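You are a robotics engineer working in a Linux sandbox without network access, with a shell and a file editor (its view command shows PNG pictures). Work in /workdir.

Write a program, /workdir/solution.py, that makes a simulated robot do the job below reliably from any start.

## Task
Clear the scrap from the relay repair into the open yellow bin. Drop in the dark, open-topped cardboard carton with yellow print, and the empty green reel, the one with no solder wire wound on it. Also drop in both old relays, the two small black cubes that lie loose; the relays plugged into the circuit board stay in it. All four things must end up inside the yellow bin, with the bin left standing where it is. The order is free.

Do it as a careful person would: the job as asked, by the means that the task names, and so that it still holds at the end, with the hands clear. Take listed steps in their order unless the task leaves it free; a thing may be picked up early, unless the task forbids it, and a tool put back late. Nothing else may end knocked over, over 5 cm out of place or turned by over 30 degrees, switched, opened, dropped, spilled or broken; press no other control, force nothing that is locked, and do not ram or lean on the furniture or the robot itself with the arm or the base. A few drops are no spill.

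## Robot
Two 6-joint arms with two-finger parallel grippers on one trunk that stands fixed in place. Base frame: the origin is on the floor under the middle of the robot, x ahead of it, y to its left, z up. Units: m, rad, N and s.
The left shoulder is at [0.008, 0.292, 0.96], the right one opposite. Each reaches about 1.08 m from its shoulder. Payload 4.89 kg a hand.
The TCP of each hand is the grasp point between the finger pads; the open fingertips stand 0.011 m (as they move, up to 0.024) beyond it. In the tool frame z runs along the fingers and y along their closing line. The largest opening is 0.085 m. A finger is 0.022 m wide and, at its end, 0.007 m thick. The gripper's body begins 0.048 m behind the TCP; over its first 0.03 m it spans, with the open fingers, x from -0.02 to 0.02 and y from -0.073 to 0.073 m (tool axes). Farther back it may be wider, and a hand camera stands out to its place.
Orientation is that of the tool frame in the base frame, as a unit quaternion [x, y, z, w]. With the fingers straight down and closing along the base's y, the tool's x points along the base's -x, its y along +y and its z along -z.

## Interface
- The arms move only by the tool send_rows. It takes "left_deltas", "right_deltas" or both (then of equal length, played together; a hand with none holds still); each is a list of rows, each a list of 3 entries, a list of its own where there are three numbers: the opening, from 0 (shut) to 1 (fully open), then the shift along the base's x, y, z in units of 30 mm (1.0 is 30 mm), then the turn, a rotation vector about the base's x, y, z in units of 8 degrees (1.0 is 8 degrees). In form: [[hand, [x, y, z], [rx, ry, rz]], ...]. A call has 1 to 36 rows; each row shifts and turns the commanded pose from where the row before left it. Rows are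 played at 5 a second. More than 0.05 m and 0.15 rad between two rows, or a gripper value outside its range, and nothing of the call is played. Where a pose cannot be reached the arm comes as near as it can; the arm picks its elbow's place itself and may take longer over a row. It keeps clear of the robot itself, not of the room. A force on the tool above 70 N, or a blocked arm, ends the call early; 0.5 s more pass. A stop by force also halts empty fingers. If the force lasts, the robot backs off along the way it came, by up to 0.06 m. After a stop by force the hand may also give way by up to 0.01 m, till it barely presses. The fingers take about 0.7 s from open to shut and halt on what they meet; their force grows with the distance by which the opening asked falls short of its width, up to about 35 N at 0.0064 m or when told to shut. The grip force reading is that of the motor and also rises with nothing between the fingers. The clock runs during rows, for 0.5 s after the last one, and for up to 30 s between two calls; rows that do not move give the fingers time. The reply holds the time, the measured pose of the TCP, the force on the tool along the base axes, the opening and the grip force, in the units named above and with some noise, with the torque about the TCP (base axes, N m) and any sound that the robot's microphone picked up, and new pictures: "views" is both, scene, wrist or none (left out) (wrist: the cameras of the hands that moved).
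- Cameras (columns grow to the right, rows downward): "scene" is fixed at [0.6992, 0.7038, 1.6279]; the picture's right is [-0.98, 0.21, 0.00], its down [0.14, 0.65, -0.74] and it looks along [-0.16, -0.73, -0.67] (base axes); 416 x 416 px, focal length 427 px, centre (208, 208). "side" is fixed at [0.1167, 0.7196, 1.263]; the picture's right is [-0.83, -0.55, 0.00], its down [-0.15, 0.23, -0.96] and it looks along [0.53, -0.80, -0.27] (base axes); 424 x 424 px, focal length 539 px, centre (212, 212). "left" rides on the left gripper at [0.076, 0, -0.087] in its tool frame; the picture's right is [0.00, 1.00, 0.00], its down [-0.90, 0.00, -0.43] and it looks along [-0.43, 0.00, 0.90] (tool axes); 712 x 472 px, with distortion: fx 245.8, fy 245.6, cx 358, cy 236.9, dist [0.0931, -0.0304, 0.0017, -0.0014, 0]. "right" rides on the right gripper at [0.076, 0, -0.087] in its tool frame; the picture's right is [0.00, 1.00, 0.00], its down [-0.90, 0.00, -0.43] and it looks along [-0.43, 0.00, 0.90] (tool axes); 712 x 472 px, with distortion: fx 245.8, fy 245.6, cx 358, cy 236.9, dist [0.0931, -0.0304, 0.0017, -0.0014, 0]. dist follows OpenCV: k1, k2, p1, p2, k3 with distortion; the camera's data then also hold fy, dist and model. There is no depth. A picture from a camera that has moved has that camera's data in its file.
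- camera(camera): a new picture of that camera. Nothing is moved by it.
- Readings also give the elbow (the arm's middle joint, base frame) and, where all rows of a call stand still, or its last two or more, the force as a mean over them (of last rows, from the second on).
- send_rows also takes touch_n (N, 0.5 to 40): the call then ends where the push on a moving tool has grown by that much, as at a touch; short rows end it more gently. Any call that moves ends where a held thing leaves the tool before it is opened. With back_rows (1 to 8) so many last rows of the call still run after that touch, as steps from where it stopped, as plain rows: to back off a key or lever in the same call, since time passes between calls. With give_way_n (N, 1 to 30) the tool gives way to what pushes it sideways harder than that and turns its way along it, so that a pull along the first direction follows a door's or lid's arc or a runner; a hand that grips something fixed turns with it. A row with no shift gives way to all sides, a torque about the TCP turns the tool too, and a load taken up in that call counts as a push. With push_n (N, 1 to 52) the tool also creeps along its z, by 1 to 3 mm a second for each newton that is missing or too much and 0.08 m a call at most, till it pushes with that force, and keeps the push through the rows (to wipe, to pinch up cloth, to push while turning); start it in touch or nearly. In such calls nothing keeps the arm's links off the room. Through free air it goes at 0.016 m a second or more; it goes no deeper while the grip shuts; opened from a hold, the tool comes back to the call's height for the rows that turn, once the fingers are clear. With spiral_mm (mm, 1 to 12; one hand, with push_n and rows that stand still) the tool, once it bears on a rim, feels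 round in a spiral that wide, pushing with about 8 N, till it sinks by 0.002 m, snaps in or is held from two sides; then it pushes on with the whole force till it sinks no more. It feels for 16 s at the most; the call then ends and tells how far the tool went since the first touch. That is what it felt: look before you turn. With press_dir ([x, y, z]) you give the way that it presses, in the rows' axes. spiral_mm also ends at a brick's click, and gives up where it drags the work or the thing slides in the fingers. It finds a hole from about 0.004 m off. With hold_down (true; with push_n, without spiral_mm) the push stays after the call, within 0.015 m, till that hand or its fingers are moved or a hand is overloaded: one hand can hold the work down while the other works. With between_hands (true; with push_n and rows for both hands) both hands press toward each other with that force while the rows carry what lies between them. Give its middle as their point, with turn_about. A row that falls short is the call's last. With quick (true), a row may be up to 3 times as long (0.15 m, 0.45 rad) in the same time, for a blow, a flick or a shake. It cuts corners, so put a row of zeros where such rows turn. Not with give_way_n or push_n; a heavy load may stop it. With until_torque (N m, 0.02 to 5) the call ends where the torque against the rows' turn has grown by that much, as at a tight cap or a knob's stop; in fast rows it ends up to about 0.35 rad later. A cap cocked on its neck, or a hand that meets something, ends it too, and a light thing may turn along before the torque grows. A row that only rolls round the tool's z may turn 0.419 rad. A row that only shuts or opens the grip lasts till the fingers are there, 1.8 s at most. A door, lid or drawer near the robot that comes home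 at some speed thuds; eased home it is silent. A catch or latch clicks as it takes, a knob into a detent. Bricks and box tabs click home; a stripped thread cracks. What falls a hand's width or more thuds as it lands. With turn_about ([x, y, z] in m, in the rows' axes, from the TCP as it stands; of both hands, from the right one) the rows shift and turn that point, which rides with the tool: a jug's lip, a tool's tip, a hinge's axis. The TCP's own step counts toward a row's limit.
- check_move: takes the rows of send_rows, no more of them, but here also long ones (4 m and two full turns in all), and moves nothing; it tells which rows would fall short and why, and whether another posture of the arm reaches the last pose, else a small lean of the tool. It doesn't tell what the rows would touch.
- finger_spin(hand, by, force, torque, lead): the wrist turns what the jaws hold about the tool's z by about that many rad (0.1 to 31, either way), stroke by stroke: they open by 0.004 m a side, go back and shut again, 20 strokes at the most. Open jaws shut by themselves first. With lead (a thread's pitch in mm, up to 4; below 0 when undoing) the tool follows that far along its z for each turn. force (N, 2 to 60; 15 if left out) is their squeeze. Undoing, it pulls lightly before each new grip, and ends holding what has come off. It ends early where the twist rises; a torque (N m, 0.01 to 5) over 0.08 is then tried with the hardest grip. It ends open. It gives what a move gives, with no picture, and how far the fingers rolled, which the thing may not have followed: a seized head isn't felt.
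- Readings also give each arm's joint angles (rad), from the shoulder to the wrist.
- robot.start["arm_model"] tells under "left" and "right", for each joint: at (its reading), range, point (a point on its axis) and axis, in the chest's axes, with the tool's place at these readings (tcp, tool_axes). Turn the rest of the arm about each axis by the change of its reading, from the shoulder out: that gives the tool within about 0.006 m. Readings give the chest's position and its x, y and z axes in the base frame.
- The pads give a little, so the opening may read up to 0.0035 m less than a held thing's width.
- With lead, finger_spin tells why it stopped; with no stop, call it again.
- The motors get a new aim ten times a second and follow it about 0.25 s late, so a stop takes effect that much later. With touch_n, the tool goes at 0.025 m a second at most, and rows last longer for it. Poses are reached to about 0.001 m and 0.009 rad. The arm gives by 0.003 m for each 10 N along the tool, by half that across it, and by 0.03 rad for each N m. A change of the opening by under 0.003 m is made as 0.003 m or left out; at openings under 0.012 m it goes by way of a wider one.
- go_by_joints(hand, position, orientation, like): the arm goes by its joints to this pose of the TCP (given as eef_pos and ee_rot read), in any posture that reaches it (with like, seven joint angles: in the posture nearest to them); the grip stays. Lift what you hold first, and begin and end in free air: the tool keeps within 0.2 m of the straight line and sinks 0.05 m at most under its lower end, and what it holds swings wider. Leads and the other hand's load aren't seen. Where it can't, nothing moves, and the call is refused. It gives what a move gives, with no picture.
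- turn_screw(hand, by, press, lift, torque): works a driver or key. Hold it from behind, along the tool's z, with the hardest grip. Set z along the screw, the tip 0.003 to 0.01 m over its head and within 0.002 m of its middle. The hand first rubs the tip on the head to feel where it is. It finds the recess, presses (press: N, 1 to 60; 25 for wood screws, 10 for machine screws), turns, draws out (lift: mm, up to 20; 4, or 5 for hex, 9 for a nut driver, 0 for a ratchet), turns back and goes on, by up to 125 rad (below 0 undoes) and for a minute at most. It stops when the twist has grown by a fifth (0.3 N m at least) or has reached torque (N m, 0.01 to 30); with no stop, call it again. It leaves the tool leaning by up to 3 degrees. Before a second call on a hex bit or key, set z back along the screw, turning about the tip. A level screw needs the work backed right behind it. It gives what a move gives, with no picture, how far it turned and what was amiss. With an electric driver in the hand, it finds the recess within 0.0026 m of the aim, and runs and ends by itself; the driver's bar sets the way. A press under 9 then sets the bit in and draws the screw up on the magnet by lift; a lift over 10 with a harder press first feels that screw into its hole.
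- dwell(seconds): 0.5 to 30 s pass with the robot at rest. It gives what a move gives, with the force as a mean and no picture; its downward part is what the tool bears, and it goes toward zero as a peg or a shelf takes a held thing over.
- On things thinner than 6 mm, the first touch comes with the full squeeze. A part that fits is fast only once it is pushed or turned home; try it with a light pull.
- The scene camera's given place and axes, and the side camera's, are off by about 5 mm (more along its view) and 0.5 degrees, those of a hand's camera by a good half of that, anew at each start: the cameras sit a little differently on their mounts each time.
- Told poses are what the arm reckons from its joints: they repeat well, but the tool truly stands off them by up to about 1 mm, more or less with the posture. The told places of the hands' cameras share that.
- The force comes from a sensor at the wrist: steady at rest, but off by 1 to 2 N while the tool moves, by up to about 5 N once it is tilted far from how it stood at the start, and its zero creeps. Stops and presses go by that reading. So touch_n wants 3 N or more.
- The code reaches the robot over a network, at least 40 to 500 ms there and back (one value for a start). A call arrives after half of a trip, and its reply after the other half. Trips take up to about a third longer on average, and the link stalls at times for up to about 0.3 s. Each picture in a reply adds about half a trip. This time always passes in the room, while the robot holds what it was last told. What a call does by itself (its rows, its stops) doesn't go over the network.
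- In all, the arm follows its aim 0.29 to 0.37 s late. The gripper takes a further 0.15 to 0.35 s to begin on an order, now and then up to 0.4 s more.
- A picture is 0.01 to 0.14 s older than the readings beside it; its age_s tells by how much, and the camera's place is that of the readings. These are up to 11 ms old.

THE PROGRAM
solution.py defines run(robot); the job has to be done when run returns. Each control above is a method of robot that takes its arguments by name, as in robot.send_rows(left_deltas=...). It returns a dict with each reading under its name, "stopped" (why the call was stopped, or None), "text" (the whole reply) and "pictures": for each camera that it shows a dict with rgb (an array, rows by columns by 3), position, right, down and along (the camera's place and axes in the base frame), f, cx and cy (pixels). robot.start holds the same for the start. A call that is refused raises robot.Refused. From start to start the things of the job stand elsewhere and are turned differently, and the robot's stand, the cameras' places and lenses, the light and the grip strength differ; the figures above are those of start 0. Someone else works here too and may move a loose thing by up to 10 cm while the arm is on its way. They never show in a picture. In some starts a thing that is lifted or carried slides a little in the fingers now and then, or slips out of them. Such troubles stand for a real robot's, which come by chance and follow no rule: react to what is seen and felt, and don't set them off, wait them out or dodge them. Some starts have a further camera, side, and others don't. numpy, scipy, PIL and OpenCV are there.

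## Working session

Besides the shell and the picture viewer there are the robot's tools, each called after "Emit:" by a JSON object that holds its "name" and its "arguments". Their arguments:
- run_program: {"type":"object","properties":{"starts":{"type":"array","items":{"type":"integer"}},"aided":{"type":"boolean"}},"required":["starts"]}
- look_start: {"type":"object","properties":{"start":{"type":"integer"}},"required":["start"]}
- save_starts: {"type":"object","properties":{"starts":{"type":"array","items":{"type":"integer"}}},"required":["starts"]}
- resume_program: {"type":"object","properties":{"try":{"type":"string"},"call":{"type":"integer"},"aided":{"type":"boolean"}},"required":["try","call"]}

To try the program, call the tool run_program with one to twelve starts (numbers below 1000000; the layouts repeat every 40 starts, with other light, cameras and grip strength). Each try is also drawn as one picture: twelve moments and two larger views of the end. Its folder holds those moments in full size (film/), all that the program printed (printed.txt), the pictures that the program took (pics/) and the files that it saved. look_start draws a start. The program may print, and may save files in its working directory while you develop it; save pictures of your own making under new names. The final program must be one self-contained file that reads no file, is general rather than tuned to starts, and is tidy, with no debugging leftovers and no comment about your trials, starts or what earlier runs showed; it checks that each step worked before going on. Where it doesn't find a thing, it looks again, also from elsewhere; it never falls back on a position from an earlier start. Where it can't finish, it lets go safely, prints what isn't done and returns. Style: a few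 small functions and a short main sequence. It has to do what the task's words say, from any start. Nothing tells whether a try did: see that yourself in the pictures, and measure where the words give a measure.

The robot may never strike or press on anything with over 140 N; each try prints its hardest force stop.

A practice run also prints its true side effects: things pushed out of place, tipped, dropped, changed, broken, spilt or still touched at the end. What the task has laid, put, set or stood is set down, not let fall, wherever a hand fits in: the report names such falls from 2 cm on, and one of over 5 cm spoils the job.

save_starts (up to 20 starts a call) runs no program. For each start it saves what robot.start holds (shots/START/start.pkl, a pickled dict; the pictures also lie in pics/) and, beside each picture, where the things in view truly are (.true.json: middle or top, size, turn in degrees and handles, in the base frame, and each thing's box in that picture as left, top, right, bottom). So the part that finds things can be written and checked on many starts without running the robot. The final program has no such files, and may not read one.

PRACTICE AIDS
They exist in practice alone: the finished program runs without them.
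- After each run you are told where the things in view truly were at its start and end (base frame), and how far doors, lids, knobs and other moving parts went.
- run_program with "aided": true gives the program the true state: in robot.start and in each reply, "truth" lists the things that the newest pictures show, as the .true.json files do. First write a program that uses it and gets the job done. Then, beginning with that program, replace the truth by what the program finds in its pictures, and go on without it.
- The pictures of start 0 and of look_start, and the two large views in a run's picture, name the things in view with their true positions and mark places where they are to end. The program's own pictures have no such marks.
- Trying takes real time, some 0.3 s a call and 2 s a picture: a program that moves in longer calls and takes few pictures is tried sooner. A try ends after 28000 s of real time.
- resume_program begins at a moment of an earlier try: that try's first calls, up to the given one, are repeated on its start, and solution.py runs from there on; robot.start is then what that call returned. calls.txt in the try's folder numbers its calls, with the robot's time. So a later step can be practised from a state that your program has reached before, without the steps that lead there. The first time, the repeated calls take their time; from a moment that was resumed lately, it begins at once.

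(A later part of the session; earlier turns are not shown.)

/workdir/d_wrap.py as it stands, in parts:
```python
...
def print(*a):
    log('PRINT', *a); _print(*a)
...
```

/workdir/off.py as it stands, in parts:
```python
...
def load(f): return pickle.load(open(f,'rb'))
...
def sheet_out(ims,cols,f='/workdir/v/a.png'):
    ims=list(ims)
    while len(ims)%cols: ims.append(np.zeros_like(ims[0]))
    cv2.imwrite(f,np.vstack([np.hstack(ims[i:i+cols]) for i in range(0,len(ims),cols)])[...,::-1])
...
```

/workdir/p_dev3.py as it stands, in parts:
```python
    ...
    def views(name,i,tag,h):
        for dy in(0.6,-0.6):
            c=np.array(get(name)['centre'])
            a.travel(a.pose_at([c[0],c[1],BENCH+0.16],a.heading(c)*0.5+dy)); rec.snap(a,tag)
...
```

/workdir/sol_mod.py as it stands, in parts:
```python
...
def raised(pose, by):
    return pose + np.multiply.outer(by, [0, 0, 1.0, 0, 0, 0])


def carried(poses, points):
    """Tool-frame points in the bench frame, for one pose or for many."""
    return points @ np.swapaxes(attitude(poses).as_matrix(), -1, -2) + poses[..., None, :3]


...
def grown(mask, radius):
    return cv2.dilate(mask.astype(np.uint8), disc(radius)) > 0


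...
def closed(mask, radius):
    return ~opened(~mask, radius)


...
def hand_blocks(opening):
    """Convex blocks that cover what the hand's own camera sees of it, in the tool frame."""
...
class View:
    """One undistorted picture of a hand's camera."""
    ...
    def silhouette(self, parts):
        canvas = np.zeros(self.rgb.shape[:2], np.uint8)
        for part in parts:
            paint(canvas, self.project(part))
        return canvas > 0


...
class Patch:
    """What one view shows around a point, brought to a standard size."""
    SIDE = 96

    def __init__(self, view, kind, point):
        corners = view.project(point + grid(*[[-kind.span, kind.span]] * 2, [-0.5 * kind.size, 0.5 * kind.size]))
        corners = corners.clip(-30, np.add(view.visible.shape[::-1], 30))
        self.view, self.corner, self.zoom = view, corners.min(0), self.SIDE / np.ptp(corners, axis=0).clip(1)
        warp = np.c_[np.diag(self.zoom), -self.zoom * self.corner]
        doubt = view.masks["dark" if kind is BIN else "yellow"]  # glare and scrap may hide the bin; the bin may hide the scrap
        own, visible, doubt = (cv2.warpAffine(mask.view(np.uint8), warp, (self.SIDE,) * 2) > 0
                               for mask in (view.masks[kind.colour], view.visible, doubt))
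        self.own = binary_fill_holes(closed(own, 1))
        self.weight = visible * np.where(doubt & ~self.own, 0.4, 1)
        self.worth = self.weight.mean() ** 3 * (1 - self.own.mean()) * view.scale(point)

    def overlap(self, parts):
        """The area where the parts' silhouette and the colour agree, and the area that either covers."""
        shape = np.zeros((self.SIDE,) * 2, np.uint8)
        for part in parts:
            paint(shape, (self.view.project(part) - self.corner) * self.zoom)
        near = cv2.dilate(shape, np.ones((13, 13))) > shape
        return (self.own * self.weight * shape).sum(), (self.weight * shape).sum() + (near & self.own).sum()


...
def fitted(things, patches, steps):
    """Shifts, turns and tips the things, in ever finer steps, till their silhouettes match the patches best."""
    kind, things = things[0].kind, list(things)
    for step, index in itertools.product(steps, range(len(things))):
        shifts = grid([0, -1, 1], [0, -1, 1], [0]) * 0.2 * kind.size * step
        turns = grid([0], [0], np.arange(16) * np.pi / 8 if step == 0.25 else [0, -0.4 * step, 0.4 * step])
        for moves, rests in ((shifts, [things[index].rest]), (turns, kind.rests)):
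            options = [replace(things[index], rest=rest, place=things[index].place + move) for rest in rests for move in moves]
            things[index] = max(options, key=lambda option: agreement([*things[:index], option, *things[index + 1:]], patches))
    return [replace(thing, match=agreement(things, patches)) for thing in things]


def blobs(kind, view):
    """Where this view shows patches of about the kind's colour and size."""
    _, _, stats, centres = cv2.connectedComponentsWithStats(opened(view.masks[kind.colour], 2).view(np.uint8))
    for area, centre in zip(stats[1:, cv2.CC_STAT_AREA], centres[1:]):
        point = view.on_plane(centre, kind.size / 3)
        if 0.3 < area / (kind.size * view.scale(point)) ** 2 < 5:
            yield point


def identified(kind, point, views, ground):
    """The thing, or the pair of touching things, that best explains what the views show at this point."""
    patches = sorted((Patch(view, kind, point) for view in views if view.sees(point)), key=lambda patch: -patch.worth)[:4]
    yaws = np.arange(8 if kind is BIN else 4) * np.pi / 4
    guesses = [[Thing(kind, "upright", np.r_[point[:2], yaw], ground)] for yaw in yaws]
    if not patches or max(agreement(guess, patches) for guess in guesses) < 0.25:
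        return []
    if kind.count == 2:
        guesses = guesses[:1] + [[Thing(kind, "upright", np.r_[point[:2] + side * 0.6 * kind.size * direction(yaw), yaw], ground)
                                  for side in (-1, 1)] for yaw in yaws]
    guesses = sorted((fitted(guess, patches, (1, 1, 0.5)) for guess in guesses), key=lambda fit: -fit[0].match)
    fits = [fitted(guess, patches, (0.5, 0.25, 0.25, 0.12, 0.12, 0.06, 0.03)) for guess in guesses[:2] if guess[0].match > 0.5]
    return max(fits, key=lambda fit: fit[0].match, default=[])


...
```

View /workdir/v/a.png

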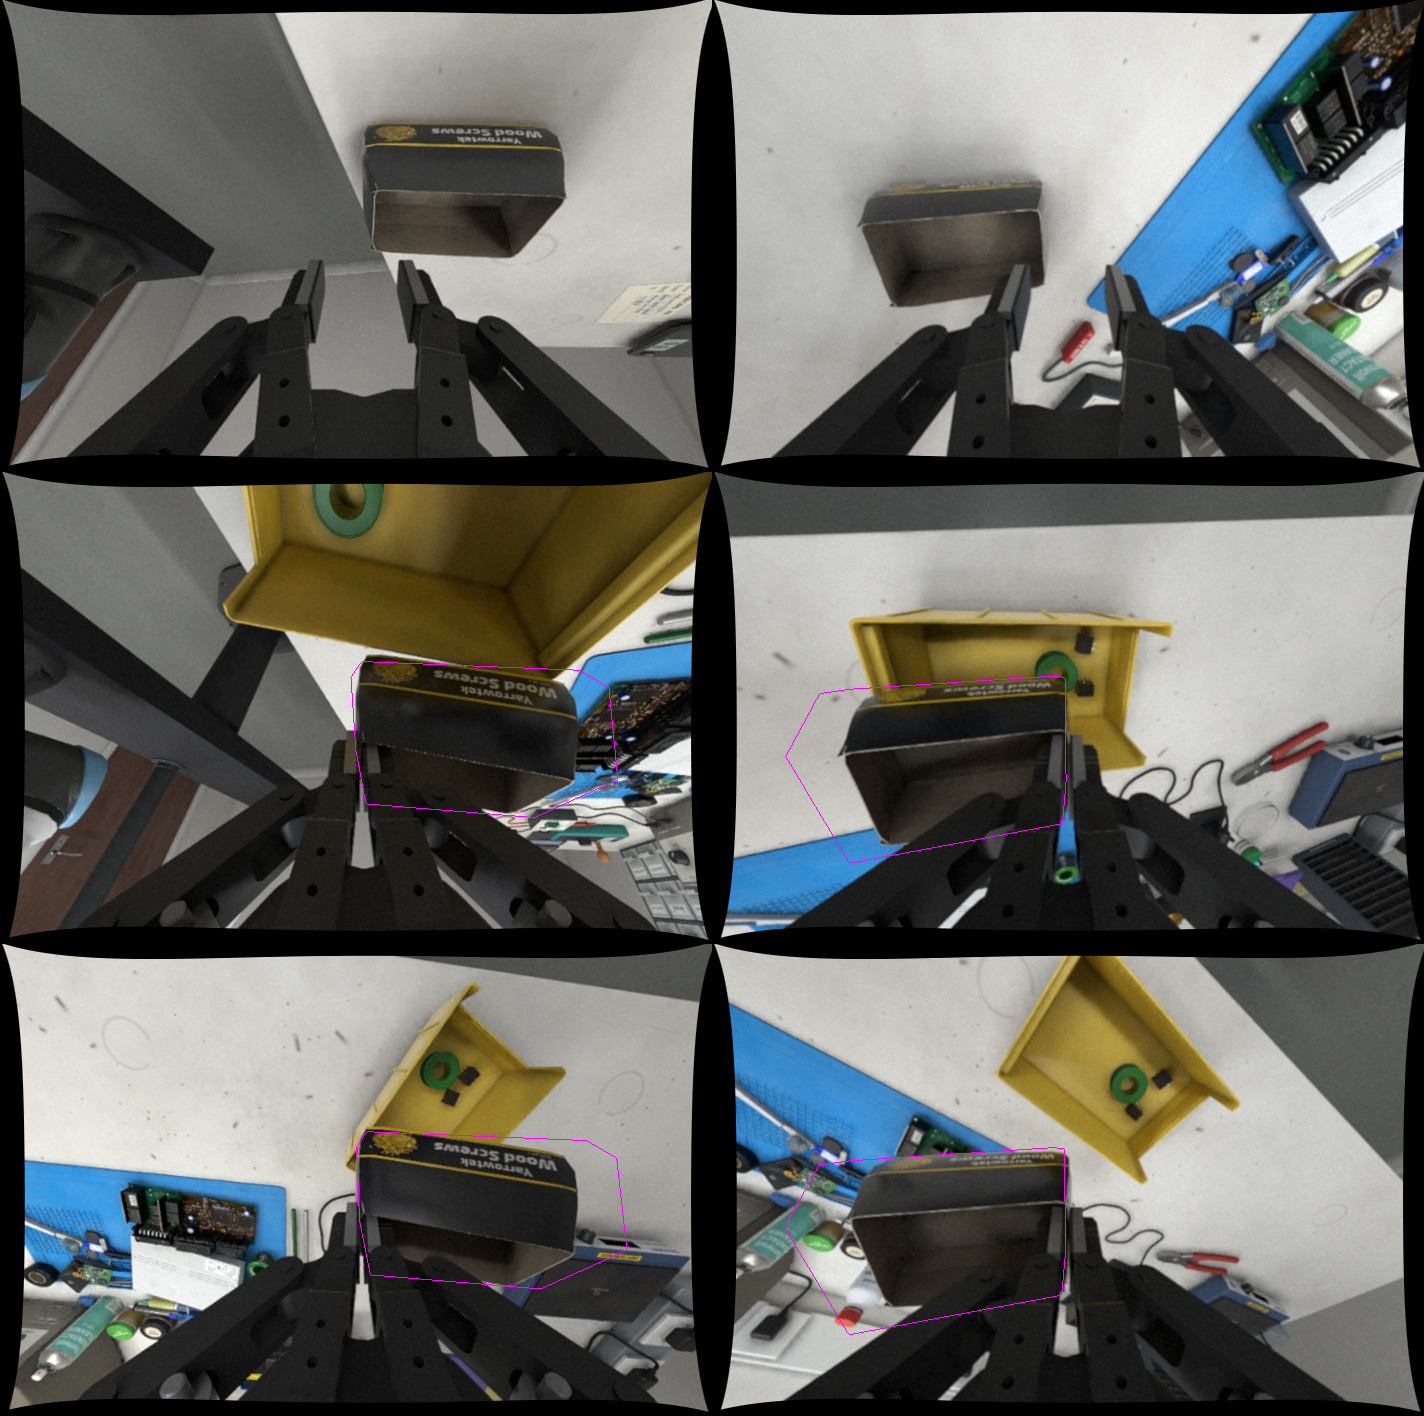

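```bash
cd /workdir; cat > q.py <<'E'
from off import *
from scipy.optimize import minimize
ims=[]
for d in sorted(glob.glob('runs/00[89]_*')):
  for f in sorted(glob.glob(d+'/snap_*')):
    p=load(f)
    if len(p['load'])!=1 or np.ptp(p['load'][0],axis=0).max()<0.08: continue
    pose=raised(np.array(p['pose'],float),-p['bench'])
    v=View(p,p['mount'],p['bench'],[carried(pose,b) for b in hand_blocks(p['width'])])
    b=p['load'][0]; c=np.array(b); 
    mid=(b[:4].mean(0)+b[8:].mean(0))/2
    b=(b-mid)/1.2+mid
    own=binary_fill_holes(closed(v.masks['dark'],3)|(~v.visible&grown(v.masks['dark'],6)))
    def shape(x): return Rotation.from_rotvec([x[0],x[1],0]).apply(b-[0,0,0.015])+[x[2]/10,0,0.015+x[3]/10]
    def cost(x):
        s=v.silhouette([carried(pose,shape(x))]); near=grown(s,8)&~s
        return -(own&s&v.visible).sum()/((s&v.visible).sum()+(near&own&v.visible).sum())+0.05*(x[2]**2+x[3]**2)
    best=min((minimize(cost,[a,0,0,0],method='Nelder-Mead',options=dict(initial_simplex=np.r_[[[a,0,0,0]],np.eye(4)*0.1+[a,0,0,0]],maxfev=250)) for a in (-0.3,0.3)),key=lambda r:r.fun)
    x=best.x
    print(f[-36:],'x',np.round(x*[57.3,57.3,100,100]).tolist(),round(-best.fun,2),'low model',round(carried(pose,b)[:,2].min(),3),'fit',round(carried(pose,shape(x))[:,2].min(),3))
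    im=v.rgb.copy(); s=v.silhouette([carried(pose,shape(x))]); im[grown(s,1)&~s]=(255,0,255); ims.append(im[130:430,60:660])
sheet_out(ims,3)
E
python q.py
```

```text
runs/008_start1/snap_037_right.pkl x [12.0, 1.0, 0.0, 11.0] 0.92 low model 0.116 fit 0.106
runs/008_start1/snap_038_right.pkl x [14.0, 4.0, 0.0, 9.0] 0.94 low model 0.115 fit 0.106
runs/008_start1/snap_039_right.pkl x [15.0, -0.0, 1.0, 8.0] 0.93 low model 0.116 fit 0.109
runs/008_start3/snap_040_right.pkl x [-4.0, 1.0, 0.0, 4.0] 0.93 low model 0.115 fit 0.112
runs/008_start3/snap_041_right.pkl x [11.0, 8.0, -1.0, -13.0] 0.93 low model 0.115 fit 0.111
runs/008_start3/snap_042_right.pkl x [2.0, -0.0, -0.0, -2.0] 0.94 low model 0.115 fit 0.117
runs/009_start0/snap_036_left.pkl x [-6.0, 0.0, -9.0, -11.0] 0.89 low model 0.115 fit 0.116
runs/009_start25/snap_036_left.pkl x [-9.0, -2.0, -9.0, 26.0] 0.91 low model 0.115 fit 0.095
runs/009_start25/snap_037_left.pkl x [0.0, -13.0, -7.0, 15.0] 0.89 low model 0.186 fit 0.176
runs/009_start38/snap_036_right.pkl x [21.0, 1.0, 6.0, -7.0] 0.96 low model 0.115 fit 0.123
runs/009_start6/snap_036_left.pkl x [-7.0, -19.0, -2.0, 23.0] 0.91 low model 0.115 fit 0.085
runs/009_start8/snap_031_right.pkl x [-2.0, 3.0, -9.0, 16.0] 0.93 low model 0.116 fit 0.095
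runs/009_start8/snap_032_right.pkl x [-12.0, 2.0, -6.0, 5.0] 0.9 low model 0.193 fit 0.189
runs/009_start9/snap_031_left.pkl x [24.0, -2.0, 8.0, -4.0] 0.96 low model 0.114 fit 0.12
```

View /workdir/v/a.png

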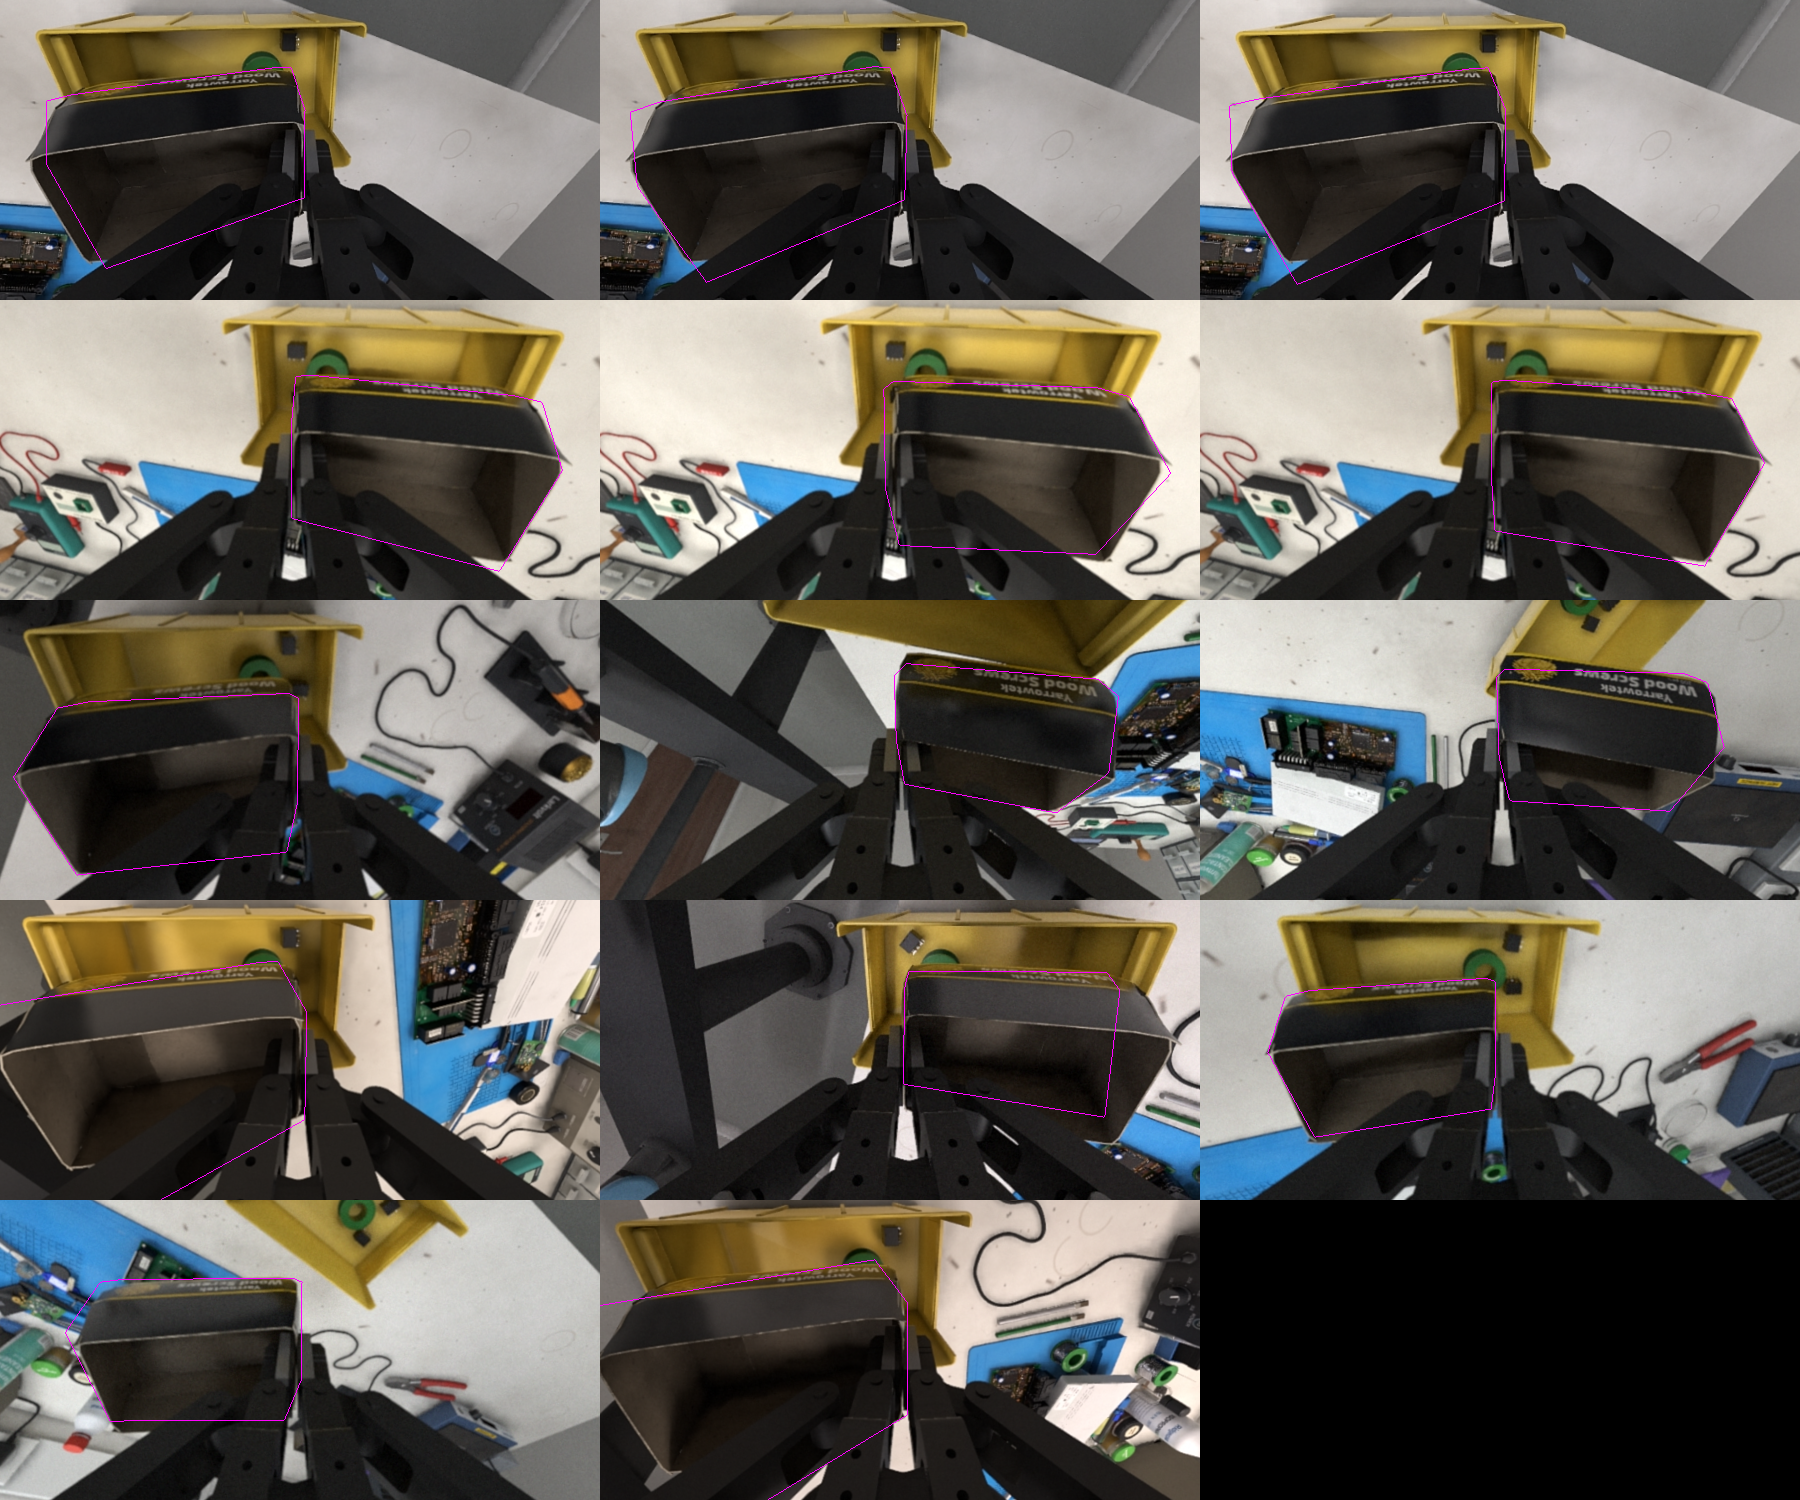

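```bash
cd /workdir; mkdir -p old1; cp s[0-9]_*.py d_wrap.py old1/
cat > s0_head.py <<'E'
"""Clears the scrap of a relay repair (two relays, an empty reel, a carton) into the yellow bin.

The hands' cameras survey the bench. Things are found by fitting the outlines of their shapes to colour masks,
and everything else goes into a height map that the hands keep clear of. Each thing is examined from close by,
grasped, carried low to the bin, lowered into it and then looked for there.

Heights count from the bench top, which is measured at the outset. A pose is the array
(x, y, z, yaw, lean x, lean y) of the TCP; the lean is the way the fingers point off the vertical.
"""
import itertools
from dataclasses import dataclass, replace

import cv2
import numpy as np
from scipy.ndimage import binary_fill_holes, maximum_filter1d
from scipy.optimize import least_squares
from scipy.spatial.transform import Rotation

DOWN = Rotation.from_quat([0, 1, 0, 0])
FULL_OPENING = 0.085
TRAVEL_HEIGHT = 0.18
HOVER = 0.055
MAT_TOP = 0.003
BIN_FLOOR = 0.006
BIN_INSIDE = np.array([0.087, 0.053])


class Setback(Exception):
    """A step did not work out."""


# ---------------------------------------------------------------- geometry

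def wrap(angle):
    return (angle + np.pi) % (2 * np.pi) - np.pi


def direction(angle):
    return np.stack([np.cos(angle), np.sin(angle)], -1)


def distance(a, b):
    return np.linalg.norm(a[..., :2] - b[..., :2], axis=-1)


def grid(*axes):
    return np.array(list(itertools.product(*axes)), float)


def spin(angle):
    return Rotation.from_rotvec(np.multiply.outer(angle, [0, 0, 1.0]))


def tip_over(lean):
    return Rotation.from_rotvec(lean @ np.array([[0, -1.0, 0], [1.0, 0, 0]]))


def attitude(pose):
    return tip_over(pose[..., 4:]) * spin(pose[..., 3]) * DOWN


def raised(pose, by):
    return pose + np.multiply.outer(by, [0, 0, 1.0, 0, 0, 0])


def carried(poses, points):
    """Tool-frame points in the bench frame, for one pose or for many."""
    return points @ np.swapaxes(attitude(poses).as_matrix(), -1, -2) + poses[..., None, :3]


def disc(radius):
    return cv2.getStructuringElement(cv2.MORPH_ELLIPSE, (2 * int(radius) + 1,) * 2)


def grown(mask, radius):
    return cv2.dilate(mask.astype(np.uint8), disc(radius)) > 0


def opened(mask, radius):
    return grown(~grown(~mask, radius), radius)


def closed(mask, radius):
    return ~opened(~mask, radius)


def painted(shape, point_sets):
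    """A mask of the convex hulls of the point sets."""
    canvas = np.zeros(shape, np.uint8)
    for points in point_sets:
        hull = cv2.convexHull(np.rint(np.clip(points, -4000, 4000) * 16).astype(np.int32))
        cv2.fillConvexPoly(canvas, hull, 1, shift=4)
    return canvas.view(bool)
E
cat > s1_shapes.py <<'E'


# ---------------------------------------------------------------- shapes of the things and of the hand

def slice_at(z, half_x, half_y):
    return grid([-half_x, half_x], [-half_y, half_y], [z])


def cylinder(radius, bottom, top):
    return np.array([[*radius * direction(a), z] for a in np.arange(16) * np.pi / 8 for z in (bottom, top)])


def sheet(corner, a, b, step=0.005):
    u, v = (np.linspace(0, 1, int(np.linalg.norm(edge) / step) + 2) for edge in (a, b))
    return corner + grid(u, v) @ np.array([a, b])


def tipped(parts, axis, angle):
    """The same parts, turned over and resting on the ground with their middle above the origin."""
    parts = [Rotation.from_euler(axis, angle).apply(part) for part in parts]
    low, high = np.vstack(parts).min(0), np.vstack(parts).max(0)
    return [part - [*(low + high)[:2] / 2, low[2]] for part in parts]


@dataclass(frozen=True, eq=False)
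class Kind:
    name: str
    colour: str
    count: int
    size: float  # roughly, across
    span: float  # how far around its middle it is examined
    rests: dict  # for each way it may lie, its convex parts


BIN_PARTS = [grid([-0.093, 0.091], [-0.058, 0.058], [0, BIN_FLOOR]),
             grid([0.087, 0.091], [-0.058, 0.058], [0, 0.052]),  # the low wall is at +x
             grid([-0.093, -0.083], [-0.058, 0.058], [0, 0.1]),
             grid([-0.093, 0.091], [0.053, 0.058], [0, 0.1]),
             grid([-0.093, 0.091], [-0.058, -0.053], [0, 0.1])]
CARTON_PARTS = [np.vstack([slice_at(0, 0.052, 0.032), slice_at(0.014, 0.0555, 0.0355), slice_at(0.052, 0.046, 0.0275)])]
REEL_PARTS = [cylinder(0.0205, 0, 0.0025), cylinder(0.0205, 0.0215, 0.024), cylinder(0.011, 0, 0.024)]
RELAY_PARTS = [grid([-0.008, 0.008], [-0.0064, 0.0064], [0, 0.0156])]

BIN = Kind("bin", "yellow", 1, 0.15, 0.13, {"upright": BIN_PARTS})
CARTON = Kind("carton", "dark", 1, 0.08, 0.08, {
    "upright": CARTON_PARTS, "upside down": tipped(CARTON_PARTS, "x", np.pi),
    "on its side": tipped(CARTON_PARTS, "x", 1.78), "on its end": tipped(CARTON_PARTS, "y", 1.82)})
REEL = Kind("reel", "green", 1, 0.04, 0.038, {"upright": REEL_PARTS, "on its rim": tipped(REEL_PARTS, "x", np.pi / 2)})
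RELAY = Kind("relay", "black", 2, 0.017, 0.032, {"upright": RELAY_PARTS, "flat": tipped(RELAY_PARTS, "x", np.pi / 2)})
SCRAP = (RELAY, REEL, CARTON)


@dataclass(eq=False)
class Thing:
    kind: Kind
    rest: str
    place: np.ndarray  # x, y, yaw
    ground: float = 0.0
    match: float = 0.0  # how well the pictures bear it out, up to 1

    def placed(self, points):
        c, s = np.cos(self.place[2]), np.sin(self.place[2])
        return points @ np.array([[c, s, 0], [-s, c, 0], [0, 0, 1]]) + [*self.place[:2], self.ground]

    def local(self, points):
        c, s = np.cos(self.place[2]), np.sin(self.place[2])
        return (points[..., :2] - self.place[:2]) @ np.array([[c, -s], [s, c]])

    @property
    def parts(self):
        return [self.placed(part) for part in self.kind.rests[self.rest]]

    @property
    def extent(self):
        return np.ptp(np.vstack(self.kind.rests[self.rest]), axis=0)

    @property
    def middle(self):
        return np.r_[self.place[:2], self.ground + self.extent[2] / 2]


def of(kind, things):
    return [thing for thing in things if thing.kind is kind]


def fingertip(opening):
    """How far the fingertips stand beyond the TCP."""
    return np.sqrt(0.0575**2 - (opening / 2 - 0.0057) ** 2) - 0.033


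def hand_points(opening):
    """Points on the underside of the fingers, palm, wrist and camera, in the tool frame."""
    y, z = opening / 2, fingertip(opening)
    outline = [(0.011, y, z), (0.011, y + 0.007, z), (0.011, y + 0.008, z - 0.02), (0.014, y + 0.017, z - 0.034),
               (0.016, y + 0.032, z - 0.047), (0.016, 0.064 + y / 6, -0.06 - y / 2)]
    finger = np.vstack([sheet((-x, y0, z0), (2 * x, 0, 0), (0, y1 - y0, z1 - z0))
                        for (_, y0, z0), (x, y1, z1) in zip(outline, outline[1:])])
    palm = sheet((-0.02, -0.035, -0.048), (0.04, 0, 0), (0, 0.07, 0), 0.008)
    wrist = sheet((-0.04, -0.04, -0.085), (0.08, 0, 0), (0, 0.08, 0), 0.01)
    camera = sheet((0.053, -0.025, -0.098), (0.046, 0, 0.022), (0, 0.05, 0), 0.009)
    return np.vstack([finger, finger * [1, -1, 1], palm, wrist, camera])


def hand_blocks(opening):
    """Convex blocks that cover what the hand's own camera sees of it, in the tool frame."""
    y, z = opening / 2, fingertip(opening)
    pad = np.vstack([grid([-0.011, 0.011], [y, y + 0.008], [z]), grid([-0.014, 0.014], [y, y + 0.02], [z - 0.03])])
    links = np.vstack([grid([-0.02, 0.02], [y, y + 0.018], [z - 0.03]), grid([-0.02, 0.02], [y + 0.034], [z - 0.047]),
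                       grid([-0.02, 0.02], [0.005, 0.076], [-0.085])])
    palm = grid([-0.03, 0.03], [-0.04, 0.04], [-0.055, -0.09])
    return [pad, links, palm, pad * [1, -1, 1], links * [1, -1, 1]]
E
cat > s2_vision.py <<'E'


# ---------------------------------------------------------------- seeing

def colour_masks(rgb, visible):
    """Sorts the pixels by their colour relative to the bare bench around them."""
    image = cv2.GaussianBlur(rgb.astype(np.float32), (0, 0), 0.6) + 2
    lowest = image.min(2)
    image /= np.median(image[visible & (lowest >= np.percentile(lowest[visible], 80))], axis=0)
    value, tint = image.max(2), np.ptp(image, axis=2) / image.max(2)
    pale = (visible & (tint < 0.12) & (value > 0.68)).astype(np.float32)
    light, share = (cv2.blur(cv2.blur(layer, (61, 61)), (61, 61)) for layer in (value * pale, pale))
    image /= ((light + 0.02) / (share + 0.02))[..., None]
    red, green, blue = image.transpose(2, 0, 1)
    value = image.max(2)
    masks = {"bench": (tint < 0.16) & (value > 0.62),
             "mat": (blue - red > 0.3) & (blue > 1.15 * green),
             "yellow": (green > 1.55 * blue) & (green - blue > 0.13) & (red > green) & (red < 1.45 * green),
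             "green": (green > 1.2 * red) & (green > 1.2 * blue) & (green - red > 0.04)}
    masks["dark"] = ~np.any(list(masks.values()), axis=0) & (red < 1.8 * green + 0.1)
    masks["black"] = masks["dark"] & (value < 0.53) & (red - blue < 0.18)
    return {name: mask & visible for name, mask in masks.items()}


class View:
    """One undistorted picture of a hand's camera, less what the hand and its load (the blocks) hide."""

    def __init__(self, picture, mount, bench, blocks):
        self.lens = np.array([[picture["f"], 0, picture["cx"]],
                              [0, picture.get("fy", picture["f"]), picture["cy"]], [0, 0, 1]])
        self.origin = np.array(picture["position"])
        self.axes = np.array([picture["right"], picture["down"], picture["along"]])
        self.correct(mount, bench)
        distortion = np.array(picture.get("dist", np.zeros(5)), float)
        self.rgb = cv2.undistort(picture["rgb"], self.lens, distortion)
        framed = cv2.undistort(np.full(self.rgb.shape[:2], 255, np.uint8), self.lens, distortion) == 255
        self.visible = framed & ~grown(painted(framed.shape, map(self.project, blocks)), 5)
        self.masks = colour_masks(self.rgb, self.visible)

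    def correct(self, mount, bench):
        """Allows for the camera's shift and turn on its mount, and for the height of the bench."""
        self.origin = self.origin + mount[:3] @ self.axes - [0, 0, bench]
        self.axes = Rotation.from_rotvec(mount[3:]).as_matrix().T @ self.axes

    def project(self, points):
        seen = (points - self.origin) @ (self.lens @ self.axes).T
        return seen[..., :2] / np.maximum(seen[..., 2:], 0.005)

    def ray(self, pixels):
        return (np.asarray(pixels) - self.lens[:2, 2]) / np.diag(self.lens)[:2] @ self.axes[:2] + self.axes[2]

    def on_plane(self, pixel, height):
        ray = self.ray(pixel)
        return self.origin + ray * (height - self.origin[2]) / min(ray[2], -1e-3)

    def scale(self, point):
        """Pixels per metre at this point."""
        return self.lens[0, 0] / max((point - self.origin) @ self.axes[2], 0.05)

    def sees(self, point):
        column, row = self.project(point).astype(int)
        return 0 <= row < self.visible.shape[0] and 0 <= column < self.visible.shape[1] and self.visible[row, column]

    def ignore_floor(self, edge):
        """Blanks the dark floor that shows in front of the bench."""
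        rays = self.ray(np.indices(self.visible.shape).transpose(1, 2, 0)[..., ::-1])
        floor = self.masks["dark"] & (rays[..., 0] * self.origin[2] < rays[..., 2] * (self.origin[0] - edge))
        self.visible &= ~floor
        self.masks = {name: mask & ~floor for name, mask in self.masks.items()}
E
cat > s3_calib.py <<'E'


def features(view):
    """The view's features: their rays in the camera's own axes, whether they lie on bare bench, and their codes."""
    grey, inside = cv2.cvtColor(view.rgb, cv2.COLOR_RGB2GRAY), ~grown(~view.visible, 4)
    spots, codes = cv2.SIFT_create(contrastThreshold=0.015).detectAndCompute(grey, inside.view(np.uint8))
    if len(spots) < 2:
        raise Setback("a picture shows nothing to go by")
    pixels = np.array([spot.pt for spot in spots]) - 0.25
    bare = cv2.blur(view.masks["bench"].astype(np.float32), (25, 25))[tuple(pixels.astype(int).T[::-1])] > 0.85
    return view.ray(pixels) @ view.axes.T, bare, codes


def shared_features(views):
    """For features that two views share: the views' numbers, the two rays, and whether they lie on bare bench."""
    rays, bare, codes = zip(*map(features, views))
    found = [((i, j), (rays[i][best.queryIdx], rays[j][best.trainIdx]), bare[i][best.queryIdx])
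             for i, j in itertools.combinations(range(len(views)), 2)
             for best, second in cv2.BFMatcher().knnMatch(codes[i], codes[j], k=2)
             if best.distance < 0.75 * second.distance]
    if len(found) < 100:
        raise Setback("the pictures have too little in common")
    return map(np.array, zip(*found))


def calibrate(views, cameras):
    """From overlapping views: how each hand's camera sits off its told place, and the height of the bench."""
    pairs, rays, bare = shared_features(views)
    axes, origins = np.array([view.axes for view in views]), np.array([view.origin for view in views])
    spread = np.array([0.003] * 3 + [0.005] * 3)

    def meet(errors):
        """By how many pixels each pair of rays misses, whether it is of use, and at what height it meets."""
        mounts = (errors.reshape(2, 6) * spread)[cameras]
        starts = (origins + np.einsum("vi,vij->vj", mounts[:, :3], axes))[pairs]
        ways = np.einsum("pki,pkij->pkj", rays, (Rotation.from_rotvec(-mounts[:, 3:]).as_matrix() @ axes)[pairs])
        ways /= np.linalg.norm(ways, axis=2, keepdims=True)
        normal, base = np.cross(ways[:, 0], ways[:, 1]), starts[:, 1] - starts[:, 0]
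        sine = np.linalg.norm(normal, axis=1) + 1e-9
        depth = (np.cross(base, ways[:, 1]) * normal).sum(1) / sine**2
        miss = (base * normal).sum(1) / sine / np.maximum(depth, 0.1) * views[0].lens[0, 0]
        return miss, (depth > 0.1) & (depth < 1.2) & (sine > 0.15), starts[:, 0, 2] + ways[:, 0, 2] * depth

    miss, usable, _ = meet(np.zeros(12))
    usable &= np.abs(miss) < 12
    errors = least_squares(lambda e: np.r_[meet(e)[0][usable], e / 2], np.zeros(12), loss="soft_l1", f_scale=0.5).x
    miss, usable, heights = meet(errors)
    heights = heights[usable & bare & (np.abs(miss) < 1)]
    if len(heights) < 5:
        raise Setback("the height of the bench could not be measured")
    level = heights[(np.abs(heights - heights[:, None]) < 0.004).sum(1).argmax()]
    return errors.reshape(2, 6) * spread, float(np.median(heights[np.abs(heights - level) < 0.005]))
E
cat > s4_find.py <<'E'


# ---------------------------------------------------------------- finding things

class Patch:
    """What one view shows around a point, brought to a standard size."""
    SHAPE = (96, 96)

    def __init__(self, view, kind, point):
        corners = view.project(point + grid(*[[-kind.span, kind.span]] * 2, [-0.5 * kind.size, 0.5 * kind.size]))
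        corners = corners.clip(-30, np.add(view.visible.shape[::-1], 30))
        self.view, self.corner, self.zoom = view, corners.min(0), self.SHAPE / np.ptp(corners, axis=0).clip(1)
        warp = np.c_[np.diag(self.zoom), -self.zoom * self.corner]
        doubt = view.masks["dark" if kind is BIN else "yellow"]  # the bin and the scrap may hide one another
        own, visible, doubt = (cv2.warpAffine(mask.view(np.uint8), warp, self.SHAPE) > 0
                               for mask in (view.masks[kind.colour], view.visible, doubt))
        self.own = binary_fill_holes(closed(own, 1))
        self.weight = visible * np.where(doubt & ~self.own, 0.4, 1)
        self.worth = self.weight.mean() ** 3 * (1 - self.own.mean()) * view.scale(point)

    def overlap(self, parts):
        """The area where the parts' silhouette and the colour agree, and the area that either covers."""
        shape = painted(self.SHAPE, [(self.view.project(part) - self.corner) * self.zoom for part in parts])
        near = cv2.dilate(shape.view(np.uint8), np.ones((13, 13))) > shape
        return self.weight[shape & self.own].sum(), self.weight[shape].sum() + (near & self.own).sum()


def agreement(things, patches):
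    """How well the things' silhouettes match the patches, up to 1."""
    parts = [part for thing in things for part in thing.parts]
    both, either = np.sum([patch.overlap(parts) for patch in patches], axis=0)
    crowding = sum(max(0, 1 - distance(a.place, b.place) / a.kind.size) for a, b in itertools.combinations(things, 2))
    return both / (either + 20) - crowding - 0.01 * sum(thing.rest != "upright" for thing in things)


def fitted(things, patches, steps):
    """Shifts, turns and tips the things, in ever finer steps, till their silhouettes match the patches best."""
    kind, things = things[0].kind, list(things)
    for step, n in itertools.product(steps, range(len(things))):
        shifts = grid([0, -1, 1], [0, -1, 1], [0]) * 0.2 * kind.size * step
        turns = grid([0], [0], np.arange(16) * np.pi / 8 if step == 0.25 else [0, -0.4 * step, 0.4 * step])
        for moves, rests in ((shifts, [things[n].rest]), (turns, kind.rests)):
            options = [replace(things[n], rest=rest, place=things[n].place + move) for rest in rests for move in moves]
            things[n] = max(options, key=lambda option: agreement([*things[:n], option, *things[n + 1:]], patches))
    return [replace(thing, match=agreement(things, patches)) for thing in things]


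def blobs(kind, view):
    """Where this view shows patches of about the kind's colour and size."""
    _, _, stats, centres = cv2.connectedComponentsWithStats(opened(view.masks[kind.colour], 2).view(np.uint8))
    for area, centre in zip(stats[1:, cv2.CC_STAT_AREA], centres[1:]):
        point = view.on_plane(centre, kind.size / 3)
        if 0.3 < area / (kind.size * view.scale(point)) ** 2 < 5:
            yield point


def identified(kind, point, views, ground):
    """The thing, or the pair of touching things, that best explains what the views show at this point."""
    def guess(offset, yaw):
        return Thing(kind, "upright", np.r_[point[:2] + offset * kind.size * direction(yaw), yaw], ground)

    patches = sorted((Patch(view, kind, point) for view in views if view.sees(point)), key=lambda p: -p.worth)[:4]
    yaws = np.arange(8 if kind is BIN else 4) * np.pi / 4
    guesses = [[guess(0, yaw)] for yaw in yaws]
    if not patches or max(agreement(things, patches) for things in guesses) < 0.25:
        return []
    if kind.count == 2:
        guesses[1:] = [[guess(-0.6, yaw), guess(0.6, yaw)] for yaw in yaws]
    rough = sorted((fitted(things, patches, (1, 1, 0.5)) for things in guesses), key=lambda fit: -fit[0].match)
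    fine = [fitted(fit, patches, (0.5, 0.25, 0.25, 0.12, 0.12, 0.06, 0.03)) for fit in rough[:2] if fit[0].match > 0.5]
    return max(fine, key=lambda fit: fit[0].match, default=[])


def candidates(kind, views, room):
    """Everything that lies by itself and resembles the kind, the best match first."""
    points = np.reshape([point for view in views for point in blobs(kind, view) if room.covers(point)], (-1, 3))
    found = []
    while len(points):
        near = distance(points[:, None], points) < 0.6 * kind.span
        near = near[near.sum(1).argmax()]
        point, points = np.median(points[near], axis=0), points[~near]
        if kind is BIN or room.isolation(point, kind.span) > 0.45:
            found += identified(kind, point, views, room.ground_at(point))
    found.sort(key=lambda thing: -thing.match * room.isolation(thing.place, kind.span) ** 0.5)
    return [thing for n, thing in enumerate(found)
            if all(distance(thing.place, better.place) > 0.7 * kind.size for better in found[:n])]
E
cat > s5_room.py <<'E'


# ---------------------------------------------------------------- what is known of the bench

class Room:
    """A height map of the bench: space is free where some view has seen the bench or its blue mat through it."""
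    CORNER, CELL, SHAPE = np.array([0.2, -0.8]), 0.0025, (640, 400)
    LEVELS = np.array([0.003, 0.01, 0.02, 0.03, 0.04, 0.05, 0.065, 0.08, 0.1, 0.13])

    def __init__(self):
        self.free = {colour: np.zeros((len(self.LEVELS) - 1, *self.SHAPE), bool) for colour in ("bench", "mat")}
        self.vacant = np.zeros(self.SHAPE, bool)
        self.edge = self.mat = self.clutter = self.bin = None
        self.loose, self.binned, self.leads = [], [], []  # scrap on the bench, scrap in the bin, places worth a look

    def at(self, layer, points):
        return layer.take(self.index(points))

    def index(self, points):
        columns, rows = (((points[..., i] - self.CORNER[i]) / self.CELL + 0.5).astype(int) for i in (0, 1))
        return np.ravel_multi_index((rows, columns), self.SHAPE, mode="clip")

    def footprint(self, points, margin):
        return grown(painted(self.SHAPE, [(points[:, :2] - self.CORNER) / self.CELL]), margin / self.CELL)

    def covers(self, point):
        return self.edge < point[0] < self.edge + 0.55 and abs(point[1]) < 0.72

    def carve(self, view):
        for colour, layers in self.free.items():
            mask = (~grown(~closed(view.masks[colour], 1), 1)).view(np.uint8)
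            for layer, level in zip(layers, self.LEVELS):
                warp = view.lens @ view.axes @ np.c_[np.eye(3)[:, :2] * self.CELL, [*self.CORNER, level] - view.origin]
                layer |= cv2.warpPerspective(mask, warp, self.SHAPE[::-1], flags=cv2.WARP_INVERSE_MAP) > 0

    def take_in(self, views):
        """Works out anew where the mat lies and how high the clutter stands; the first time, also the bench's edge."""
        for view in views:
            self.carve(view)
        blue = opened(closed(self.free["mat"][0], 2), 3).view(np.uint8)
        outlines = sorted(cv2.findContours(blue, cv2.RETR_EXTERNAL, cv2.CHAIN_APPROX_SIMPLE)[0], key=cv2.contourArea)
        self.mat = painted(self.SHAPE, outlines[-1:])
        free = self.free["mat"] | (self.free["bench"] & grown(~self.mat, 2))
        free[0] = closed(free[0], 1) | (grown(self.mat, 3) & grown(~self.mat, 3) & closed(free[0], 3))
        if self.edge is None:
            front = int(np.median(opened(free[0], 8)[self.SHAPE[0] // 5:-self.SHAPE[0] // 5].argmax(1)))
            self.edge, self.vacant[:, :front + 3] = self.CORNER[0] + front * self.CELL, True
        free[:, self.vacant] = True
        self.clutter = np.r_[0, self.LEVELS[1:]][np.cumprod(~free, axis=0).sum(0)].astype(np.float32)
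        for view in views:
            view.ignore_floor(self.edge + 0.004)

    def vacate(self, things):
        """Takes identified things out of the clutter: from now on their own shapes stand for them."""
        for thing in things:
            self.vacant |= self.footprint(np.vstack(thing.parts), 0.3 * thing.kind.size)
        self.clutter[self.vacant] = 0

    def isolation(self, point, radius):
        """The share of free bench on a circle around the point."""
        return np.mean(self.at(self.clutter, point[:2] + radius * direction(np.linspace(0, 2 * np.pi, 60))) == 0)

    def in_bin(self, points):
        return self.bin is not None and (np.abs(self.bin.local(points)) < BIN_INSIDE).all(-1)

    def ground_at(self, point):
        return BIN_FLOOR if self.in_bin(point) else MAT_TOP * self.at(self.mat, point)

    def still_to_go(self, kind):
        return kind.count - len(of(kind, self.binned))

    def heights(self, without):
        heights = np.maximum(self.clutter, np.float32(MAT_TOP) * self.mat)
        for thing in {self.bin, *self.loose} - {without}:
            for part in thing.parts:
                under = self.footprint(part, self.CELL if thing.kind is RELAY else 0)  # a relay's pins stand out
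                heights[under] = heights[under].clip(part[:, 2].max())
        return heights

    def lowest(self, poses, points, margins, without=None):
        """For each margin and pose: the lowest TCP height at which the tool's points keep that far from everything."""
        heights, spots = self.heights(without), carried(poses, points)
        cells = self.index(spots)
        return np.array([(cv2.dilate(heights, disc(round(margin / self.CELL))).take(cells) - spots[..., 2]).max(-1)
                         for margin in margins]) + poses[..., 2]

    def leeway(self, points, without):
        """How far the points lie from the bench's edge and from whatever stands on it."""
        clear = cv2.distanceTransform((self.heights(without) < 0.005).view(np.uint8), cv2.DIST_L2, 3) * self.CELL
        return np.minimum(self.at(clear, points), points[..., 0] - self.edge)
E
cat > s6_arm.py <<'E'


# ---------------------------------------------------------------- moving

class Arm:
    def __init__(self, robot, side):
        self.robot, self.side, self.reading, self.opening = robot, side, robot.start, FULL_OPENING
        model, chest = robot.start["arm_model"][side], np.array(robot.start["chest position"])
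        joints, axes = np.array(model["point"]), np.array(model["axis"])
        flat = joints - np.outer(joints @ axes[1], axes[1])
        self.base, self.offset = joints[0] + chest, (joints[6] - joints[0]) @ axes[1]
        self.length = np.linalg.norm(flat[3] - flat[1]) + np.linalg.norm(flat[4] - flat[3])
        self.wrist = abs((joints[6] - joints[5]) @ axes[5])
        self.tool = np.linalg.norm(np.cross(model["tcp"] - joints[5], axes[5]))
        self.outward = np.sign(self.base[1])
        self.mount, self.bench = np.zeros(6), chest[2] - 0.1  # till both are measured

    def heading(self, points):
        """The yaw at which the wrist stands in the middle of its range."""
        away = points[..., :2] - self.base[:2]
        return np.arctan2(away[..., 1], away[..., 0]) - np.arcsin(self.offset / np.linalg.norm(away, axis=-1).clip(0.2))

    def unwound(self, poses):
        poses, heading = np.array(poses, float), self.heading(poses)
        poses[..., 3] = heading + wrap(poses[..., 3] - heading)
        return poses

    def reaches(self, poses, spare=0.015):
        along = attitude(poses).as_matrix()[..., 2]
        centre = poses[..., :3] - self.tool * along + [0, 0, self.bench]
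        heading = self.heading(centre)
        normal = spin(heading).as_matrix()[..., 1]
        link = np.cross(along, normal)
        link /= np.linalg.norm(link, axis=-1, keepdims=True)
        stretch = np.linalg.norm(centre - self.wrist * link - self.offset * normal - self.base, axis=-1)
        return (stretch < self.length - spare) & (np.abs(poses[..., 3] - heading) < 2.8 - 5 * spare)

    def leaned(self, poses, spare=0.015):
        """The poses, each leaning outward as much more as the arm's length demands."""
        poses = np.array(poses, float)
        for _ in range(13):
            poses[..., 4:] += 0.05 * direction(self.heading(poses)) * ~self.reaches(poses, spare)[..., None]
        return poses

    @property
    def pose(self):
        turn = Rotation.from_quat(self.reading[f"{self.side}_ee_rot"])
        along = turn.apply([0, 0, 1])
        lean = along[:2] / np.sinc(np.arccos(min(1.0, -along[2])) / np.pi)
        yaw = (tip_over(lean).inv() * turn * DOWN.inv()).as_rotvec()[2]
        return self.unwound(raised(np.r_[self.reading[f"{self.side}_eef_pos"], yaw, lean], -self.bench))

    @property
    def width(self):
        return self.reading[f"{self.side}_width"]

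    def holds(self):
        """Whether something keeps the fingers from shutting."""
        if self.opening == 0:
            self.reading = self.robot.dwell(seconds=0.7)
        return self.opening == 0 and self.width > 0.001

    def send(self, shifts, turns, **options):
        """Plays the steps; tells what stopped them, if anything did."""
        rows = [[self.opening / FULL_OPENING, (shift / 0.03).tolist(), (turn / np.radians(8)).tolist()]
                for shift, turn in zip(shifts, turns)]
        for first in range(0, len(rows), 36):
            try:
                self.reading = self.robot.send_rows(**{f"{self.side}_deltas": rows[first:first + 36]}, **options)
            except self.robot.Refused as refusal:
                return f"refused: {refusal}"
            if self.reading["stopped"]:
                break
        return self.reading["stopped"]

    def move(self, goals, step=0.035, **options):
        """Moves through the poses in turn; tells what stopped it, if anything did."""
        path = [self.pose]
        for goal in np.atleast_2d(goals):
            change = goal - path[-1]
            count = max(np.linalg.norm(change[:3]) / step, (abs(change[3]) + np.linalg.norm(change[4:])) / 0.13)
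            path += list(np.linspace(path[-1], goal, int(count) + 2)[1:])
        path = np.array(path)
        turns = (attitude(path[1:]) * attitude(path[:-1]).inv()).as_rotvec()
        return self.send(np.diff(path[:, :3], axis=0), turns, **options)

    def go(self, goals, step=0.035):
        stopped = self.move(goals, step)
        if stopped or np.linalg.norm((self.pose - np.atleast_2d(goals)[-1])[:3]) > 0.01:
            raise Setback(f"the {self.side} arm did not arrive: {stopped or 'it fell short'}")

    def travel(self, goal):
        """Up to the travelling height, across, and down."""
        ends = np.array([self.pose, goal])
        ends[:, 2] = np.maximum(ends[:, 2], TRAVEL_HEIGHT)
        self.go([*self.leaned(ends), goal])

    def feel_down(self, goal):
        """Sinks to the pose, or till it touches; tells how far above the pose it ended."""
        if self.move(goal, 0.005, touch_n=5):
            self.move(raised(self.pose, 0.002))
        return self.pose[2] - goal[2]

    def grip(self, opening):
        self.opening = float(min(opening, FULL_OPENING))
        self.send(*np.zeros((2, 3, 3)))

    def look(self, load=()):
        self.reading = self.robot.dwell(seconds=0.7)
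        picture = self.robot.camera(camera=self.side)["pictures"][self.side]
        blocks = [carried(self.pose, block) for block in (*hand_blocks(self.width), *load)]
        return View(picture, self.mount, self.bench, blocks)

    def let_go(self):
        """Sets down whatever the hand holds, where it is, and takes the hand up."""
        if self.holds():
            self.feel_down(raised(self.pose, 0.015 - self.pose[2]))
            self.grip(self.width + 0.015)
        if self.pose[2] < TRAVEL_HEIGHT - 0.01:
            self.move(self.leaned(raised(self.pose, TRAVEL_HEIGHT - self.pose[2])), 0.02)

    def park(self):
        home = np.array([0.36, 0.48 * self.outward, 0.34, 0.6 * self.outward, 0, 0])
        if distance(self.pose, home) > 0.02:
            self.travel(home)
E
grep -n "views" start0/*.txt 2>/dev/null | head -3; sed -n 1,6p runs/009_start25/calls.txt | cut -c1-200
```

```text
1 2.8 s send_rows
2 5.8 s send_rows
3 7.4 s dwell
4 7.8 s camera
5 10.5 s send_rows
6 12.1 s dwell
```

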